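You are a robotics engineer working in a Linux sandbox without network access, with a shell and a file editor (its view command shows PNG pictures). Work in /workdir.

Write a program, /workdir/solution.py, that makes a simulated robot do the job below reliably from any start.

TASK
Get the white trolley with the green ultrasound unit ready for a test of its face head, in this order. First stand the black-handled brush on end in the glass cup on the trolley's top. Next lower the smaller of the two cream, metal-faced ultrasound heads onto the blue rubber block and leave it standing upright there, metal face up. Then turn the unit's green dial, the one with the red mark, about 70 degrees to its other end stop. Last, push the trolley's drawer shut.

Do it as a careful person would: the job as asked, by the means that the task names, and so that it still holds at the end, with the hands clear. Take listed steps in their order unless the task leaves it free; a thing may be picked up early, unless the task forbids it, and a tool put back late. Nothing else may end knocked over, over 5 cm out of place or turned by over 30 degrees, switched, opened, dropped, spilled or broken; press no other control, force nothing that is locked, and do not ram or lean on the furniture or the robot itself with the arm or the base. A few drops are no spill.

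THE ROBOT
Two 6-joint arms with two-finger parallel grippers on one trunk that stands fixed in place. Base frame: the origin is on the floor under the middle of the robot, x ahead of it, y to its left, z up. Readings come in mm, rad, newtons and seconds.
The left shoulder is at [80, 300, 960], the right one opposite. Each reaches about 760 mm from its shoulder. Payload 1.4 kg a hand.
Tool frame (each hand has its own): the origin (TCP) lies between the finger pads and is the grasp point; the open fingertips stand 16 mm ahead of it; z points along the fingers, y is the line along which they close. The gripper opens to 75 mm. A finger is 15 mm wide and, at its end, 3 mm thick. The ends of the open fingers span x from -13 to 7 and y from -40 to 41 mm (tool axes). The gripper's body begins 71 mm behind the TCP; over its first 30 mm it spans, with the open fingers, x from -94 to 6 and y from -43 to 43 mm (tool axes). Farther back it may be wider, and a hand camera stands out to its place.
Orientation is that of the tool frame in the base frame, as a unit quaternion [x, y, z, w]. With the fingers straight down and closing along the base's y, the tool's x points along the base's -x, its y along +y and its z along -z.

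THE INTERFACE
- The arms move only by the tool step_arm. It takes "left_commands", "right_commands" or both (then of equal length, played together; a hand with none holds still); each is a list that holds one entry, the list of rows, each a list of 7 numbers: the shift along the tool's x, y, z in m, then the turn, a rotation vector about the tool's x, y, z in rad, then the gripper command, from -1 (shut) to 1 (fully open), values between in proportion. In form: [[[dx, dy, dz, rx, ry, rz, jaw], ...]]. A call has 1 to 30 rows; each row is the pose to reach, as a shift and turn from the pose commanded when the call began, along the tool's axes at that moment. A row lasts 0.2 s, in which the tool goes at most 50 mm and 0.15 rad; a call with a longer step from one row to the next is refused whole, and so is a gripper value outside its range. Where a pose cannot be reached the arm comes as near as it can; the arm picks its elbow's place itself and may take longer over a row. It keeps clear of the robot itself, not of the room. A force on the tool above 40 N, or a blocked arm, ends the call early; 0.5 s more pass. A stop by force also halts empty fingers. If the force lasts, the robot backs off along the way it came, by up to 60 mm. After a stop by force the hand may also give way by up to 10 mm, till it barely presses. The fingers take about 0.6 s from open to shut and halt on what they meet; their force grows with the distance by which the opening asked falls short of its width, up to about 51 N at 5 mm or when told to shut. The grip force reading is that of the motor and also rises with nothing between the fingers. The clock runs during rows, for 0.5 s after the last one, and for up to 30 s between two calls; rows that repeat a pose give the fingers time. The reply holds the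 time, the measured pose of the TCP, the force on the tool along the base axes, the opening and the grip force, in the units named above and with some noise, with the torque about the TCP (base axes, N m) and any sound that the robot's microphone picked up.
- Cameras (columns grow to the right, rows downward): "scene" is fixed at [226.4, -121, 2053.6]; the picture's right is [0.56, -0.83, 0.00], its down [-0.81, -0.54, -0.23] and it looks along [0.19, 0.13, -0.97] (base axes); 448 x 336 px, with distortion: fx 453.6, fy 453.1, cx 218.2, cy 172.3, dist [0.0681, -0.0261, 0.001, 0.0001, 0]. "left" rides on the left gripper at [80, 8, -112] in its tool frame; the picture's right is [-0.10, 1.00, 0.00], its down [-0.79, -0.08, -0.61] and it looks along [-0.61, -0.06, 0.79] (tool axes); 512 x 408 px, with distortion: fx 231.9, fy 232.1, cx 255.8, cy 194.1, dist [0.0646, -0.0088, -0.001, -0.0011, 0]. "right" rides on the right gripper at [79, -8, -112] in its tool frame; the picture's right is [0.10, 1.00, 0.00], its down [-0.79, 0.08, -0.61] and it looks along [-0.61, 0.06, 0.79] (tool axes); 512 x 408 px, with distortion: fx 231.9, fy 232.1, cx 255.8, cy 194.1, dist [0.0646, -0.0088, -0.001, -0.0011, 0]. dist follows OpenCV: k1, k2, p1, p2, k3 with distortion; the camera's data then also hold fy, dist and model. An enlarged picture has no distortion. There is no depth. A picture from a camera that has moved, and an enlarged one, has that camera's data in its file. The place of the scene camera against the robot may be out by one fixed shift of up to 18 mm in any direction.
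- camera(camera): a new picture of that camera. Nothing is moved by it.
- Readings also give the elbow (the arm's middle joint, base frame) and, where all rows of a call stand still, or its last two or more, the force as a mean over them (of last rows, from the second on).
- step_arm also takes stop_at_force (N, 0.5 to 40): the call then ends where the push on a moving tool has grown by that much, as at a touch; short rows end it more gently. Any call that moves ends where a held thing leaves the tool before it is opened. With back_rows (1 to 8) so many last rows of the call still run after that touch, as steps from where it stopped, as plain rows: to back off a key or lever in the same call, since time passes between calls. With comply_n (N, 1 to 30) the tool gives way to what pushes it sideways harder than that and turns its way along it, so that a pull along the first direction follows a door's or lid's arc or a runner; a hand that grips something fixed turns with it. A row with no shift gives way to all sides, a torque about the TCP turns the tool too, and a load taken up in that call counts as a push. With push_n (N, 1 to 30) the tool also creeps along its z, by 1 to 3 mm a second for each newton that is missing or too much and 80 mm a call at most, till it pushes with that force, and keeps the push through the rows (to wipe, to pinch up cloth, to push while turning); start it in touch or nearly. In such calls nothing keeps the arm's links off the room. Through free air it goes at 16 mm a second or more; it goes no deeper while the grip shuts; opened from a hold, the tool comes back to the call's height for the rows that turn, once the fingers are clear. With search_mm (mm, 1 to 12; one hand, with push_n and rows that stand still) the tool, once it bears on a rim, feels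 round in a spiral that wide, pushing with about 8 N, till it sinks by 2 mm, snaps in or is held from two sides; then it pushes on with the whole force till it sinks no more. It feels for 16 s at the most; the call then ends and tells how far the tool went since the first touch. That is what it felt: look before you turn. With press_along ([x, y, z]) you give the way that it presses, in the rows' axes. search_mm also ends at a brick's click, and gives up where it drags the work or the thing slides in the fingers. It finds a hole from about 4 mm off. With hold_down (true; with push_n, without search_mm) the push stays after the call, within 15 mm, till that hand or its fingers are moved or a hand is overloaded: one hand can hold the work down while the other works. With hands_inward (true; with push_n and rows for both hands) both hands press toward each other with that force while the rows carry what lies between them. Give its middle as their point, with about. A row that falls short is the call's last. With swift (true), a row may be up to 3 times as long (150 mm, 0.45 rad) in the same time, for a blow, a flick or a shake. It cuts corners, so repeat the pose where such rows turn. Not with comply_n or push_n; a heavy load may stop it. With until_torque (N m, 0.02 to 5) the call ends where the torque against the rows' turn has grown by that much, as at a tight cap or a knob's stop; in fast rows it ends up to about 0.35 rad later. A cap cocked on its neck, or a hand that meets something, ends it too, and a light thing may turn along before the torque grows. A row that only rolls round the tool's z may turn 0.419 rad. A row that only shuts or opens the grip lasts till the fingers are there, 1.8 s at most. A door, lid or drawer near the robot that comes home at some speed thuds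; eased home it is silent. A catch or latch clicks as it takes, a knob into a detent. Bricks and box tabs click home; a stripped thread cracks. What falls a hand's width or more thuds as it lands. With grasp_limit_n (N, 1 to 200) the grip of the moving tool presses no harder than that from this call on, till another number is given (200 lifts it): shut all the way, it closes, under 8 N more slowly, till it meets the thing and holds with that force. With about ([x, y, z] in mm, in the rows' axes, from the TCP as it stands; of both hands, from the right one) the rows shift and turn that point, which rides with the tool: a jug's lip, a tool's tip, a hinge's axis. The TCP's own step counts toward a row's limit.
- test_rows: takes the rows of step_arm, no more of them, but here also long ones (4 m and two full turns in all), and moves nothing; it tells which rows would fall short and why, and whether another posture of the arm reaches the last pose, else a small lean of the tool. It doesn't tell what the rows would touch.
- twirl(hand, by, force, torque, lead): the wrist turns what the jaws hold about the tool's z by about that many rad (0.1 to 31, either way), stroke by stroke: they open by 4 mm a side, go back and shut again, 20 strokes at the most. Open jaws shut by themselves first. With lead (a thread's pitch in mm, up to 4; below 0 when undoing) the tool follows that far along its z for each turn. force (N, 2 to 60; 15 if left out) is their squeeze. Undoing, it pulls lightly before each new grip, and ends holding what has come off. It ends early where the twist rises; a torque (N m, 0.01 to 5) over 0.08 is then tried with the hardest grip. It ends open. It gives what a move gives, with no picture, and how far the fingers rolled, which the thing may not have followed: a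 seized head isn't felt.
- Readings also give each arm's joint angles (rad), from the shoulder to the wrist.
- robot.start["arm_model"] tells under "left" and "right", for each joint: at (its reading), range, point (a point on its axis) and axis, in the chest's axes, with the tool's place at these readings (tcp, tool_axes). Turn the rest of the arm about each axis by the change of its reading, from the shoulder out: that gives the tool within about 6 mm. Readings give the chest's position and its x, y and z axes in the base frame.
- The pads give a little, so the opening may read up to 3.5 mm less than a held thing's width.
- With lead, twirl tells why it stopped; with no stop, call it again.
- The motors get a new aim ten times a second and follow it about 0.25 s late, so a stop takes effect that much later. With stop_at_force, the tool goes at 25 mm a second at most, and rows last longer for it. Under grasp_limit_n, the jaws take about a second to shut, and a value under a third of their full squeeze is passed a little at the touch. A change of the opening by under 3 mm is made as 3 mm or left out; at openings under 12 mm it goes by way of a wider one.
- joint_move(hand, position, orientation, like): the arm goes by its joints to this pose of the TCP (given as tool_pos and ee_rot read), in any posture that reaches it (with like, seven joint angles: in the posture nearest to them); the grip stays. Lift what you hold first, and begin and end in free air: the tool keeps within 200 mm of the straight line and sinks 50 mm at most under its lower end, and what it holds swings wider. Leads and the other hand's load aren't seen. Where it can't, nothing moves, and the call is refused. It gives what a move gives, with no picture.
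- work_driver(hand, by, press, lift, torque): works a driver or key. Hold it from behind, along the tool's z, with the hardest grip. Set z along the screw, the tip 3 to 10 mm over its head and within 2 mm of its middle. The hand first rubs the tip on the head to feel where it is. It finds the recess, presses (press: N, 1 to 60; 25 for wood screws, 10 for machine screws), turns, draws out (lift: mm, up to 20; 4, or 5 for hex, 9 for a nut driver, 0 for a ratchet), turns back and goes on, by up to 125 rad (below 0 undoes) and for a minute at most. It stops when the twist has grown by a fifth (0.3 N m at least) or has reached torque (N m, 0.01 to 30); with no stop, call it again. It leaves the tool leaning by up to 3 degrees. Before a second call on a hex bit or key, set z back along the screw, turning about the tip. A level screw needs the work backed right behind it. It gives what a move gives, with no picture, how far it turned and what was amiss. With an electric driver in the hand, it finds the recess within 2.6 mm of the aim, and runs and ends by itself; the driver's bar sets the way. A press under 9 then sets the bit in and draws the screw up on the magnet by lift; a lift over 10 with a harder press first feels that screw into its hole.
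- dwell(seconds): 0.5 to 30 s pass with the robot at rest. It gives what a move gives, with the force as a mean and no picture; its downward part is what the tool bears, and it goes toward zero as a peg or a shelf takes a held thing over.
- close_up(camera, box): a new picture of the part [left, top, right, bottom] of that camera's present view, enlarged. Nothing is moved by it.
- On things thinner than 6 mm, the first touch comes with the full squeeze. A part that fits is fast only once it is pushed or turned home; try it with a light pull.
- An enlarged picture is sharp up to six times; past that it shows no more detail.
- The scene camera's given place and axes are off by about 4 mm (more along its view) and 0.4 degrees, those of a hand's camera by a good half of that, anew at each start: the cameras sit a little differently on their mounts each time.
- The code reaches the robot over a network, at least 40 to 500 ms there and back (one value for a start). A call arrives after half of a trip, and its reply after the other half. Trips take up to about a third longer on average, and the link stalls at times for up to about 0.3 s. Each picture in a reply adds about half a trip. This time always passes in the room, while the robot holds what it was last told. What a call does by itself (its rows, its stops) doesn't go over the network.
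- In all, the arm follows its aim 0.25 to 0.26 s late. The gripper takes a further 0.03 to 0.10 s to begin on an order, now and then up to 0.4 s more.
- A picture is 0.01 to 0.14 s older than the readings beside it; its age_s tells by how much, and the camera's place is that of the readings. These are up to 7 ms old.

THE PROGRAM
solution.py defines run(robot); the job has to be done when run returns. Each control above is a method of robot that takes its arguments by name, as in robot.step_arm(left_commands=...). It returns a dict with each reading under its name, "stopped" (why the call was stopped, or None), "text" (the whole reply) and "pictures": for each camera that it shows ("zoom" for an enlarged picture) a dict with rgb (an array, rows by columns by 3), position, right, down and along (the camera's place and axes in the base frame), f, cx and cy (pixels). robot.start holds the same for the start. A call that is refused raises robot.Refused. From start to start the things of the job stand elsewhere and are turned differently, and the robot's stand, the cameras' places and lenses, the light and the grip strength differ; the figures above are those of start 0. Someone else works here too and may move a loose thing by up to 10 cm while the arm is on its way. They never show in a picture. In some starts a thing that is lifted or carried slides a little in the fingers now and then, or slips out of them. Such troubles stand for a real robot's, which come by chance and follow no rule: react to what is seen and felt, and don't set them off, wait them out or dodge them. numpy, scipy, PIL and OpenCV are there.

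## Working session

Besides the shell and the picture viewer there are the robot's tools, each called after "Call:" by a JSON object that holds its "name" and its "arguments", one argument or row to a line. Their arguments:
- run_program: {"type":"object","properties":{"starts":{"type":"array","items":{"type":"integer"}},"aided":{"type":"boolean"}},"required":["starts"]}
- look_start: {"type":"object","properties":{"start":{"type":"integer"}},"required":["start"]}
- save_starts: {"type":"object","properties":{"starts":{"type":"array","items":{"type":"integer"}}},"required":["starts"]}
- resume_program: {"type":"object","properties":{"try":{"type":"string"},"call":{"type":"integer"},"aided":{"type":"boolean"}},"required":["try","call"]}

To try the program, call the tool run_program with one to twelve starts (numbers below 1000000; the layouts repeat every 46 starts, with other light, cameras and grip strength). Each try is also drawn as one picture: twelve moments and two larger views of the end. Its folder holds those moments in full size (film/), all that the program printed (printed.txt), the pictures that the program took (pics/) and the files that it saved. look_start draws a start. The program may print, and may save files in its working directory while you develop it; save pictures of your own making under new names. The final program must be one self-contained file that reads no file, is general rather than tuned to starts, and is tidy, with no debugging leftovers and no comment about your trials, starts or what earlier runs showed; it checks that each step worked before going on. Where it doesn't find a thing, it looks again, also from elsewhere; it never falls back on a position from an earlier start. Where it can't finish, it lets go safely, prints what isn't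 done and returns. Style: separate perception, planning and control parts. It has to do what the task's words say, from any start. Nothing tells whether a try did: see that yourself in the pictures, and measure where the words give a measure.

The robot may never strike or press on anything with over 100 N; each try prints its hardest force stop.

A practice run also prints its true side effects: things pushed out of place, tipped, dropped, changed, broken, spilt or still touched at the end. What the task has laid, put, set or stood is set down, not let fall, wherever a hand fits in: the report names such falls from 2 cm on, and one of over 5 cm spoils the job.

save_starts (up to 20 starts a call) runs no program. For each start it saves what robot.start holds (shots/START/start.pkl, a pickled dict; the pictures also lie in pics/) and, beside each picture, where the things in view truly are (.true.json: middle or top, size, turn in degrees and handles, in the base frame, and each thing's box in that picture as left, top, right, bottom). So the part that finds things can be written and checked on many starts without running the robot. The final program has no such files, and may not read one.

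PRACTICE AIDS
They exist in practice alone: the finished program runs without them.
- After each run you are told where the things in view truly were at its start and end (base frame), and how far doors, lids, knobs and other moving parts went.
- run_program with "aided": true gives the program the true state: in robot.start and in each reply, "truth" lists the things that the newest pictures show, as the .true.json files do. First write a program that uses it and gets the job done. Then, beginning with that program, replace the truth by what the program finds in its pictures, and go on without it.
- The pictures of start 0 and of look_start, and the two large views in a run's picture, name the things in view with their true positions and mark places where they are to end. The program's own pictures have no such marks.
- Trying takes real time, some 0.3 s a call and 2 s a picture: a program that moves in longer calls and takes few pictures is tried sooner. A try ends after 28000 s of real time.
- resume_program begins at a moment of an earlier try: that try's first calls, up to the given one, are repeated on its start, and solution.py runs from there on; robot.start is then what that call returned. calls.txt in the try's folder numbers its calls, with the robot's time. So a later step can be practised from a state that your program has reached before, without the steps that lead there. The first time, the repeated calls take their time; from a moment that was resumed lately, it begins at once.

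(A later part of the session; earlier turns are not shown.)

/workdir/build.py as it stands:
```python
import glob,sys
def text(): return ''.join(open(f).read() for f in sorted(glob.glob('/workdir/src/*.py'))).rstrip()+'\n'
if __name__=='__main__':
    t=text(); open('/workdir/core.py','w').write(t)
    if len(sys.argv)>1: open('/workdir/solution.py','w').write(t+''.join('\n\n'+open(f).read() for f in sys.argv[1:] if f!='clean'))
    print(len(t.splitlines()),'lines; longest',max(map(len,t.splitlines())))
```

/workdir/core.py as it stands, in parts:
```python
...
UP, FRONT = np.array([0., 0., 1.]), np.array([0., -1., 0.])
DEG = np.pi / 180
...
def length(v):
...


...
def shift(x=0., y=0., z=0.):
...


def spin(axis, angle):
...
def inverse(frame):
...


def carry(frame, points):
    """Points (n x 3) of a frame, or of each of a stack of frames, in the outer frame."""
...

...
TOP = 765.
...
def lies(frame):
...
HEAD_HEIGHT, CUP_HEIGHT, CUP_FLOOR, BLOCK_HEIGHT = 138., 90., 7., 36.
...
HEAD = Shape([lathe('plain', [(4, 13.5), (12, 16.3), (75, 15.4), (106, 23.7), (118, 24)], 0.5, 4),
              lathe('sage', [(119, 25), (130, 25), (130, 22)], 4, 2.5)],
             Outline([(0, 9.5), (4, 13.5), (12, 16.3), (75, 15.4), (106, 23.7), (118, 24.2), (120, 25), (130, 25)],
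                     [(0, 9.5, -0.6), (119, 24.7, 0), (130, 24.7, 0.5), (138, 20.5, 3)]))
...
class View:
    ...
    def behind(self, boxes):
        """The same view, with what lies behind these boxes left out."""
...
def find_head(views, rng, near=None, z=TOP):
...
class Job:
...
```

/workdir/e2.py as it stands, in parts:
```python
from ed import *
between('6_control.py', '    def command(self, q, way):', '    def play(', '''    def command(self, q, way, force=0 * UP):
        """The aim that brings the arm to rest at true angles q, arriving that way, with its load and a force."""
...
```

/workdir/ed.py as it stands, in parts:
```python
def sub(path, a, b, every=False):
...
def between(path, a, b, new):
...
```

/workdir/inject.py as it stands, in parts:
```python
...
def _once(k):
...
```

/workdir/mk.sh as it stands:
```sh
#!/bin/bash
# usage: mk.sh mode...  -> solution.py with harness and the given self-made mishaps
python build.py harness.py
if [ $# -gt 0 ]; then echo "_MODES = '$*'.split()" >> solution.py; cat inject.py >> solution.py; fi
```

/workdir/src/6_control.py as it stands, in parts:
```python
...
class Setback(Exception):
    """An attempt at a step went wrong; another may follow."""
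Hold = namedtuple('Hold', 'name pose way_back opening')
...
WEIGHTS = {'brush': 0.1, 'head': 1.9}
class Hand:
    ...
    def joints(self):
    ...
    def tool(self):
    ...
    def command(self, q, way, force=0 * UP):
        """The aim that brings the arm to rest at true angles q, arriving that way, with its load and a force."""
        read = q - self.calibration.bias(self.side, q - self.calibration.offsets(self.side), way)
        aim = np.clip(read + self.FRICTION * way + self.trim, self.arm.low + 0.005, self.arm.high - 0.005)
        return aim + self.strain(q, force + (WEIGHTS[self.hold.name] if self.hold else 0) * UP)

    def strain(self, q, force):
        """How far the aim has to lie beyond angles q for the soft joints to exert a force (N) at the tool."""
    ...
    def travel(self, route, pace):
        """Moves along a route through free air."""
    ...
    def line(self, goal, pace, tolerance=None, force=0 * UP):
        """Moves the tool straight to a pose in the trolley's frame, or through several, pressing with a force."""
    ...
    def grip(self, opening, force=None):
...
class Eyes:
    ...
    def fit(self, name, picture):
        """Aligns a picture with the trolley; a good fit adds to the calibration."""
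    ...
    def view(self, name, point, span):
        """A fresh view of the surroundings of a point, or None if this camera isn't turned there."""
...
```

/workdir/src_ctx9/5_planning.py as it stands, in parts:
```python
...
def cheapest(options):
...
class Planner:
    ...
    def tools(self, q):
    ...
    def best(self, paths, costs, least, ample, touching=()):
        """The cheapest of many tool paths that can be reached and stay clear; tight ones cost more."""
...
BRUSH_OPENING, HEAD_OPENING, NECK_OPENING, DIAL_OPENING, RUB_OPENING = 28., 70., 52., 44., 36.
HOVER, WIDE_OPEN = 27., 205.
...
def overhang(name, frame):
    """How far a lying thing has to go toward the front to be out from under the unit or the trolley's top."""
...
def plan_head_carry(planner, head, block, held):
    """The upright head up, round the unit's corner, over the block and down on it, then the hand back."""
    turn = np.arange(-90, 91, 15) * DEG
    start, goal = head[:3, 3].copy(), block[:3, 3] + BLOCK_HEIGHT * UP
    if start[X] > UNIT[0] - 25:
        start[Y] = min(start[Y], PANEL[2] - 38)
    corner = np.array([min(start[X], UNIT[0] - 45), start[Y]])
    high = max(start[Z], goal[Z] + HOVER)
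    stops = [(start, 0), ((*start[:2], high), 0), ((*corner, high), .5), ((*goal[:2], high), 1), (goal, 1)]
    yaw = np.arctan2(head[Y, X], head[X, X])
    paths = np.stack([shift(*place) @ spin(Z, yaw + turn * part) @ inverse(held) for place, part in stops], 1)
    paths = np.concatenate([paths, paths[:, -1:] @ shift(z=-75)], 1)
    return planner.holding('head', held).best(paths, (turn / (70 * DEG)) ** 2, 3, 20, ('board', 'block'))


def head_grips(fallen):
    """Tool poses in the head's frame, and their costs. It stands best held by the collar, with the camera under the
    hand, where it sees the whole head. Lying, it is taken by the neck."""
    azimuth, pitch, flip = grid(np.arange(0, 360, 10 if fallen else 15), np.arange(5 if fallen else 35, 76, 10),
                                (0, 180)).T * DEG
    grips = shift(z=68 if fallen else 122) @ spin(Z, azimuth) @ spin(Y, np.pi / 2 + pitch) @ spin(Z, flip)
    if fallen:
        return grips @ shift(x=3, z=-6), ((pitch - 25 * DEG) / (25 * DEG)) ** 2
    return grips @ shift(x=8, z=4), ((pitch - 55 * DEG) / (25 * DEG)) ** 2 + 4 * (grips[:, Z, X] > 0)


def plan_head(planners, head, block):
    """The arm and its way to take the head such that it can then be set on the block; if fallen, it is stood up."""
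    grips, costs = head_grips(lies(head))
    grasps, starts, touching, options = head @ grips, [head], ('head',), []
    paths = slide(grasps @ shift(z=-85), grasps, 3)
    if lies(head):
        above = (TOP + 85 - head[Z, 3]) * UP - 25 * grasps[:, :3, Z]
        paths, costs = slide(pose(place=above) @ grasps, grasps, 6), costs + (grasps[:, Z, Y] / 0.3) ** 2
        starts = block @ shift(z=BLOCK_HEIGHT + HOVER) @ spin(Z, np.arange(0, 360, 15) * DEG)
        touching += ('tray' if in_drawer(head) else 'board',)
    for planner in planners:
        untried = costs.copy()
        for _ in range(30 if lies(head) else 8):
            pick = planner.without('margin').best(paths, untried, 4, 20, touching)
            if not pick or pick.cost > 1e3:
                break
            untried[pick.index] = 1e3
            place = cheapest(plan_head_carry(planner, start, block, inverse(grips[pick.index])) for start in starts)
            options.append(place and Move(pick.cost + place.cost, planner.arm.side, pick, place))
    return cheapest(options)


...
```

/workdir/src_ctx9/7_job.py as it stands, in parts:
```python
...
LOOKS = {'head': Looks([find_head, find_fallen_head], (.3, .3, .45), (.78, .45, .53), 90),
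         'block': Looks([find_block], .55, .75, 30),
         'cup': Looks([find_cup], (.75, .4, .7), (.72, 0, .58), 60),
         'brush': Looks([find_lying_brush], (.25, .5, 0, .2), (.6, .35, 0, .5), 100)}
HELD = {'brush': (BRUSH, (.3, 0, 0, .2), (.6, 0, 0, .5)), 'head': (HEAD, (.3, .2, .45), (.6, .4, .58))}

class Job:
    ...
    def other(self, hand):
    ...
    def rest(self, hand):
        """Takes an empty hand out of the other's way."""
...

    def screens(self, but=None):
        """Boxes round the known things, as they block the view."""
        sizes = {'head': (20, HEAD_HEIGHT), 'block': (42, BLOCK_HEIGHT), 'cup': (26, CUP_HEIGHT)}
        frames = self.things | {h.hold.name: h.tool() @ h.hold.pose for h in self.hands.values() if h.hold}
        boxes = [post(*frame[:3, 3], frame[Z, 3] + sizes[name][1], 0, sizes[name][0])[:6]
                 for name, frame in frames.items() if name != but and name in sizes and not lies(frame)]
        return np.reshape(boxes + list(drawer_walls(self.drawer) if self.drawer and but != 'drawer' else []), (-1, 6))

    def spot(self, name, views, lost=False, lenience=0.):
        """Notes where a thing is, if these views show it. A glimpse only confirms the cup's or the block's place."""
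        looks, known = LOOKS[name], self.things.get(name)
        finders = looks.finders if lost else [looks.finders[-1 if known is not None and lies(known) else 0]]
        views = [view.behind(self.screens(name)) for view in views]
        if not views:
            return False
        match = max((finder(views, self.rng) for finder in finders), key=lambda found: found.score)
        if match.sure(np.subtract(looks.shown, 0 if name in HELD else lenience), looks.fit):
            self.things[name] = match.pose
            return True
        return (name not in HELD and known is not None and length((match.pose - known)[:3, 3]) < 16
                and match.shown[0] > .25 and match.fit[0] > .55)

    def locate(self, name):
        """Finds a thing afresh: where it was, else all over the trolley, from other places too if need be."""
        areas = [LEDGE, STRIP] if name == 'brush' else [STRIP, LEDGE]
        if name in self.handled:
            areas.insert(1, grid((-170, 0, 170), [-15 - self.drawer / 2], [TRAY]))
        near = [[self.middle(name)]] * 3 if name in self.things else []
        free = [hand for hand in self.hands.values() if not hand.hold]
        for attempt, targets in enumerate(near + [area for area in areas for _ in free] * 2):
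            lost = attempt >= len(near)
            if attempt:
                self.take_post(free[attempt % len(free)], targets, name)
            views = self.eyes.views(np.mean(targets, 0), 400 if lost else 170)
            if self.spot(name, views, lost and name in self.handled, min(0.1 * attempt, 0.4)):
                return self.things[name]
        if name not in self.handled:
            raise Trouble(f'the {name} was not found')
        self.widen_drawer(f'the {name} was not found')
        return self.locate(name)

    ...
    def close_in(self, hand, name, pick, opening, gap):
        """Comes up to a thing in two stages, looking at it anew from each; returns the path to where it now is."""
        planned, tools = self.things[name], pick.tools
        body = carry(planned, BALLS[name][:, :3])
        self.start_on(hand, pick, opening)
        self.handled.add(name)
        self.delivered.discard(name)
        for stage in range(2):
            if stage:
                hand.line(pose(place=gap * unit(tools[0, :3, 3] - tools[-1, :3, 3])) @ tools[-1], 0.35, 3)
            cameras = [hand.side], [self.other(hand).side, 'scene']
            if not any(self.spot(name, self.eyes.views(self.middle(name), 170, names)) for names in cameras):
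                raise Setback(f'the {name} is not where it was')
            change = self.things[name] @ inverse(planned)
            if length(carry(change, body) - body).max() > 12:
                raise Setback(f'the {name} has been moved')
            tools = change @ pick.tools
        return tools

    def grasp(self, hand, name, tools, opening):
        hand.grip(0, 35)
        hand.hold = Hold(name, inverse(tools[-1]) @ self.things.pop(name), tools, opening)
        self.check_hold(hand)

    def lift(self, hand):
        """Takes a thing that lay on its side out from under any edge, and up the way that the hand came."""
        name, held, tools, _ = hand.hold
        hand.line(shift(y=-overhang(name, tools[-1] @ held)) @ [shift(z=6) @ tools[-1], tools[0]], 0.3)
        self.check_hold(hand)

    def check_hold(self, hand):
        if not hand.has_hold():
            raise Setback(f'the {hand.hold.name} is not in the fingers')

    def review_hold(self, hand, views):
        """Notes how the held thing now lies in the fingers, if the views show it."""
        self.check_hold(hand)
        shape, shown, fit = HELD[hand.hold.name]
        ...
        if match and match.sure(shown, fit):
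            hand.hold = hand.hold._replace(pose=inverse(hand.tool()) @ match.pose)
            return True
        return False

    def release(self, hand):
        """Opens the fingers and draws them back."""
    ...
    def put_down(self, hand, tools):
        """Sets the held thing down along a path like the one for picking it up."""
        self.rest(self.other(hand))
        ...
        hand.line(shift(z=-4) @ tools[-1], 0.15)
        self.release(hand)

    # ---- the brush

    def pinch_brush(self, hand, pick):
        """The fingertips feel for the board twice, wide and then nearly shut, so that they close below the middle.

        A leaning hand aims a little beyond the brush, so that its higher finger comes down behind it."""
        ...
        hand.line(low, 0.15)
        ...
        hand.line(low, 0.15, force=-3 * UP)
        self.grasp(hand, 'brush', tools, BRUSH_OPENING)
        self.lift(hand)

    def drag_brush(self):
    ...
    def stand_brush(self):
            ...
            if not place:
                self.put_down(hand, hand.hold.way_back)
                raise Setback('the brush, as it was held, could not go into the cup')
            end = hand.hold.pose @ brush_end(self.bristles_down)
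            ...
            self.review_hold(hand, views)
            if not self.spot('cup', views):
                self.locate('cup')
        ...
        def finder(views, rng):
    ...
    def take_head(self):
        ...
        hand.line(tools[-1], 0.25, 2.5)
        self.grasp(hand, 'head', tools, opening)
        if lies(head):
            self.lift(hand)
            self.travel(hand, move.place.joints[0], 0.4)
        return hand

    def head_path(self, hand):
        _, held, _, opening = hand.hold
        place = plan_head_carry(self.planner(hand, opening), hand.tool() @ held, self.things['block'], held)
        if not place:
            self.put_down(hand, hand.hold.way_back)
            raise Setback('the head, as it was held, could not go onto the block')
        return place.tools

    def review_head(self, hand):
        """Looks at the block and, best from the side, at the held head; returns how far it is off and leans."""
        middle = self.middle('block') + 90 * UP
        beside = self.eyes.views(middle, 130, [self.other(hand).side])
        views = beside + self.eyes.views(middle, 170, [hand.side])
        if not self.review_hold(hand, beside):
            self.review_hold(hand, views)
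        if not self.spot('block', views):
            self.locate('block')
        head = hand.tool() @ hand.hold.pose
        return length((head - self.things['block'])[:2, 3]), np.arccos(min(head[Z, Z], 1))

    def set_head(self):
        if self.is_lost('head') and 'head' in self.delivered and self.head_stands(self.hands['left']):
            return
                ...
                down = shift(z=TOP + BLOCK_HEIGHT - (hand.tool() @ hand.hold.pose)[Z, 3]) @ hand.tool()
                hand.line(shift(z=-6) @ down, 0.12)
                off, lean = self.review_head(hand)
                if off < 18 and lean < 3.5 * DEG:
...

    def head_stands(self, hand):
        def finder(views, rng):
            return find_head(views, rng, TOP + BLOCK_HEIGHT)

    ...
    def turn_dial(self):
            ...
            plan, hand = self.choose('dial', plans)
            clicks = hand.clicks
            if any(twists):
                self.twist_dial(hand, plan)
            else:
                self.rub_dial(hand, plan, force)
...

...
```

```bash
cd /workdir && cat > e3.py <<'EOF'
from ed import *
sub('6_control.py', '''        aim = np.clip(read + self.FRICTION * way + self.trim, self.arm.low + 0.005, self.arm.high - 0.005)
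        return aim + self.strain(q, force + (WEIGHTS[self.hold.name] if self.hold else 0) * UP)
''', '''        strain = self.strain(q, force + (WEIGHTS[self.hold.name] if self.hold else 0) * UP)
        return np.clip(read + self.FRICTION * way + strain + self.trim, self.arm.low + 0.005, self.arm.high - 0.005)
''')
sub('7_job.py', "'head': (HEAD, (.3, .2, .45), (.6, .4, .58))}", "'head': (HEAD, (.3, .2, .4), (.55, .3, .45))}")
between('7_job.py', '    def spot(self', '    def locate(', '''    def spot(self, name, views, lost=False, lenience=0.):
        """Notes where a thing is, if these views show it anywhere."""
        looks, views = LOOKS[name], [view.behind(self.screens(name)) for view in views]
        if not views:
            return False
        finders = looks.finders if lost else [self.finder(name)]
        match = max((finder(views, self.rng) for finder in finders), key=lambda found: found.score)
        sure = match.sure(np.subtract(looks.shown, 0 if name in HELD else lenience), looks.fit)
        if sure:
            self.things[name] = match.pose
        return sure

    def confirm(self, name, views):
        """Whether these views show a thing close to its known place. For the cup and the block, a glimpse will do."""
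        looks, views = LOOKS[name], [view.behind(self.screens(name)) for view in views]
        match = self.finder(name)(views, self.rng, self.things[name]) if views else None
        if not match or length(carry(match.pose, [looks.middle * UP])[0] - self.middle(name)) > 16:
            return False
        if match.sure(looks.shown, looks.fit):
            self.things[name] = match.pose
            return True
        return name not in HELD and match.shown[0] > .25 and match.fit[0] > .55

''')
sub('7_job.py', '''    def screens(self, but=None):''', '''    def finder(self, name):
        return LOOKS[name].finders[-1 if name in self.things and lies(self.things[name]) else 0]

    def screens(self, but=None):''')
sub('7_job.py', "if not any(self.spot(name, self.eyes.views(self.middle(name), 170, names)) for names in cameras):", "if not any(self.confirm(name, self.eyes.views(self.middle(name), 170, names)) for names in cameras):")
sub('7_job.py', "if not self.spot('cup', views):", "if not self.confirm('cup', views):")
between('7_job.py', '    def grasp(self', '    def check_hold', '''    def grasp(self, hand, name, tools, opening):
        """Shuts the fingers at the end of a path. A thing that lay on its side is drawn clear of edges and lifted."""
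        hand.grip(0, 35)
        frame = self.things.pop(name)
        held = inverse(tools[-1]) @ frame
        hand.hold = Hold(name, held, tools @ held, opening)
        self.check_hold(hand)
        if lies(frame):
            hand.line(shift(y=-overhang(name, frame)) @ [shift(z=6) @ tools[-1], tools[0]], 0.3)
            self.check_hold(hand)

''')
sub('7_job.py', '''        self.grasp(hand, 'brush', tools, BRUSH_OPENING)
        self.lift(hand)
''', '''        self.grasp(hand, 'brush', tools, BRUSH_OPENING)
''')
sub('7_job.py', '''            hand.hold = hand.hold._replace(pose=inverse(hand.tool()) @ match.pose)
            return True
        return False
''', '''            hand.hold = hand.hold._replace(pose=inverse(hand.tool()) @ match.pose)
''')
sub('7_job.py', '''        self.release(hand)

    # ---- the brush
''', '''        self.release(hand)

    def put_back(self, hand):
        self.put_down(hand, hand.hold.way_back @ inverse(hand.hold.pose))

    # ---- the brush
''')
sub('7_job.py', 'self.put_down(hand, hand.hold.way_back)\n', 'self.put_back(hand)\n', True)
between('7_job.py', '''        self.grasp(hand, 'head', tools, opening)''', '    def set_head(self):', '''        self.grasp(hand, 'head', tools, opening)
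        return hand

    def head_path(self, hand):
        """The held head's way onto the block. If none sets out from where it is, it is brought over the block first."""
        _, held, _, opening = hand.hold
        planner, head, block = self.planner(hand, opening), hand.tool() @ held, self.things['block']
        place = None if lies(head) else plan_head_carry(planner, head, block, held)
        if not place:
            self.rest(self.other(hand))
            place = plan_head_place(self.planner(hand, opening), block, held, hand.joints())
            if not place:
                self.put_back(hand)
                raise Setback('the head, as it was held, could not go onto the block')
            self.travel(hand, place.joints[0], 0.4)
        return place.tools

    def review_head(self, hand):
        """Looks at the block and the held head; returns how far the head is off and how much it leans."""
        middle = self.middle('block') + 90 * UP
        views = self.eyes.views(middle, 130, [self.other(hand).side]) + self.eyes.views(middle, 170, [hand.side])
        self.review_hold(hand, views)
        if not self.confirm('block', views):
            self.locate('block')
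        head = hand.tool() @ hand.hold.pose
        return length((head - self.things['block'])[:2, 3]), np.arccos(min(head[Z, Z], 1))

''')
sub('7_job.py', '''                hand.line(shift(z=-6) @ down, 0.12)
''', '''                for handed_over in (0, WEIGHTS['head']):
                    hand.line(shift(z=-2) @ down, 0.12, force=-handed_over * UP)
''')
sub('7_job.py', "return find_head(views, rng, TOP + BLOCK_HEIGHT)", "return find_head(views, rng, z=TOP + BLOCK_HEIGHT)")
sub('7_job.py', '''        clicks = hand.clicks
        for beyond in (6, 16, 28, 42, 58):
            hand.line(shift(y=beyond) @ plan.tools[-1], 0.25)
''', '''        clicks = hand.clicks
        for beyond in (-15, 6, 16, 28, 42, 58):
            hand.line(shift(y=beyond) @ plan.tools[-1], 0.25 if beyond < 0 else 0.12)
''')
sub('5_planning.py', '''def head_grips(fallen):''', '''def plan_head_place(planner, block, held, now=None):
    """The same for a head that comes by some other way to over the block, turned as suits best."""
    starts = block @ shift(z=BLOCK_HEIGHT + HOVER) @ spin(Z, np.arange(0, 360, 15) * DEG)
    plans = filter(None, (plan_head_carry(planner, start, block, held) for start in starts))
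    return min(plans, key=lambda plan: plan.cost + (0 if now is None else length(plan.joints[0] - now)), default=None)


def head_grips(fallen):''')
sub('5_planning.py', "grasps, starts, touching, options = head @ grips, [head], ('head',), []", "grasps, touching, options = head @ grips, ('head',), []")
sub('5_planning.py', '''        starts = block @ shift(z=BLOCK_HEIGHT + HOVER) @ spin(Z, np.arange(0, 360, 15) * DEG)
        touching +=''', '''        touching +=''')
sub('5_planning.py', '''            untried[pick.index] = 1e3
            place = cheapest(plan_head_carry(planner, start, block, inverse(grips[pick.index])) for start in starts)
''', '''            untried[pick.index], held = 1e3, inverse(grips[pick.index])
            place = plan_head_place(planner, block, held) if lies(head) else plan_head_carry(planner, head, block, held)
''')
sub('5_planning.py', "start, goal = head[:3, 3].copy(), block[:3, 3] + BLOCK_HEIGHT * UP", "start, goal = carry(head, [100 * UP])[0] - 100 * UP, block[:3, 3] + BLOCK_HEIGHT * UP")
EOF
python e3.py; python build.py; cat inject.py; sed -n '/def set_head/,/def head_stands/p' src/7_job.py
```

```text
2128 lines; longest 120
# ---------------- dev only: self-made mishaps, to test the recoveries
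_done = set()
def _once(k):
    if k in _done or k not in _MODES: return False
    _done.add(k); _log('INJECT', k); return True
def _let_go(job, hand):
    hand.grip(min(hand.width() + 20, 75)); hand.line(hand.tool() @ shift(z=-25), .3); hand.grip(0); job.check_hold(hand)
_pb = Job.pinch_brush
def _pinch(job, hand, pick):
    _pb(job, hand, pick)
    if _once('drawer'):
        b = hand.tool() @ hand.hold.pose @ shift(z=87)
        hand.line(shift(y=-60 - b[Y, 3]) @ hand.tool(), .3); _let_go(job, hand)
    if _once('carry'):
        hand.line(shift(z=40, y=15) @ hand.tool(), .3); _let_go(job, hand)
Job.pinch_brush = _pinch
_tb = Job.take_brush
def _take(job):
    if _once('under'):
        b = job.locate('brush')
        plan, hand = job.choose('brush', [plan_brush_drag(p, b) for p in job.planners(0)])
        job.start_on(hand, plan, 0); hand.line(plan.tools[1], .25, 2)
        dy = 60 - carry(b, [(0, 0, 87)])[0, Y]
        hand.line(shift(y=-25) @ plan.tools[2], .2); hand.line(shift(y=-25, z=-11) @ plan.tools[2], .2)
        hand.line(shift(y=dy - 11, z=-11) @ plan.tools[2], .12); hand.line(plan.tools[0], .3)
    return _tb(job)
Job.take_brush = _take
_hp = Job.head_path
_cnt = [0]
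def _head_path(job, hand):
    _cnt[0] += 1
    if _cnt[0] == 2 and _once('head'): _let_go(job, hand)
    if _cnt[0] == 2 and _once('topple'):
        h = hand.tool() @ hand.hold.pose
        goal = shift(h[0, 3] + 10, 18, 775) @ spin(Y, 24 * DEG) @ pose(h[:3, :3]) @ inverse(hand.hold.pose)
        hand.line(goal, .3); _let_go(job, hand)
    return _hp(job, hand)
Job.head_path = _head_path
    def set_head(self):
        if self.is_lost('head') and 'head' in self.delivered and self.head_stands(self.hands['left']):
            return
        hand = self.holder('head') or self.take_head()
        hand.line(self.head_path(hand)[1], 0.25)
        self.review_hold(hand, self.eyes.views(carry(hand.tool() @ hand.hold.pose, [70 * UP])[0], 170, [hand.side]))
        for first in (True, False, False, False, False, False):
            tools = self.head_path(hand)
            hand.line(tools[1], 0.25, 4)
            self.delivered.add('head')
            hand.line(tools[2:4] if first else tools[3], 0.3, 2.5)
            if first:
                self.take_post(self.other(hand), self.middle('block') + np.outer((0, 70, 150), UP), 'head',
                               along=hand.tool()[:3, Y])
            off, lean = self.review_head(hand)
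            if off < 10 and lean < 2.5 * DEG:
                down = shift(z=TOP + BLOCK_HEIGHT - (hand.tool() @ hand.hold.pose)[Z, 3]) @ hand.tool()
                for handed_over in (0, WEIGHTS['head']):
                    hand.line(shift(z=-2) @ down, 0.12, force=-handed_over * UP)
                off, lean = self.review_head(hand)
                if off < 18 and lean < 3.5 * DEG:
                    break
        else:
            raise Setback('the head could not be brought upright over the block')
        self.release(hand)
        if not self.head_stands(hand):
            self.things.pop('head')
            raise Setback('the head is not standing on the block')

    def head_stands(self, hand):
```

```bash
cd /workdir && cat >> inject.py <<'EOF'
_gr = Job.grasp
def _grasp(job, hand, name, tools, opening):
    if name == 'head' and _once('slide'): hand.line(shift(z=21) @ tools[-1], .2, 2.5)
    return _gr(job, hand, name, tools, opening)
Job.grasp = _grasp
EOF
./mk.sh; python -m pyflakes core.py 2>/dev/null | head
```

```text
2128 lines; longest 120
```

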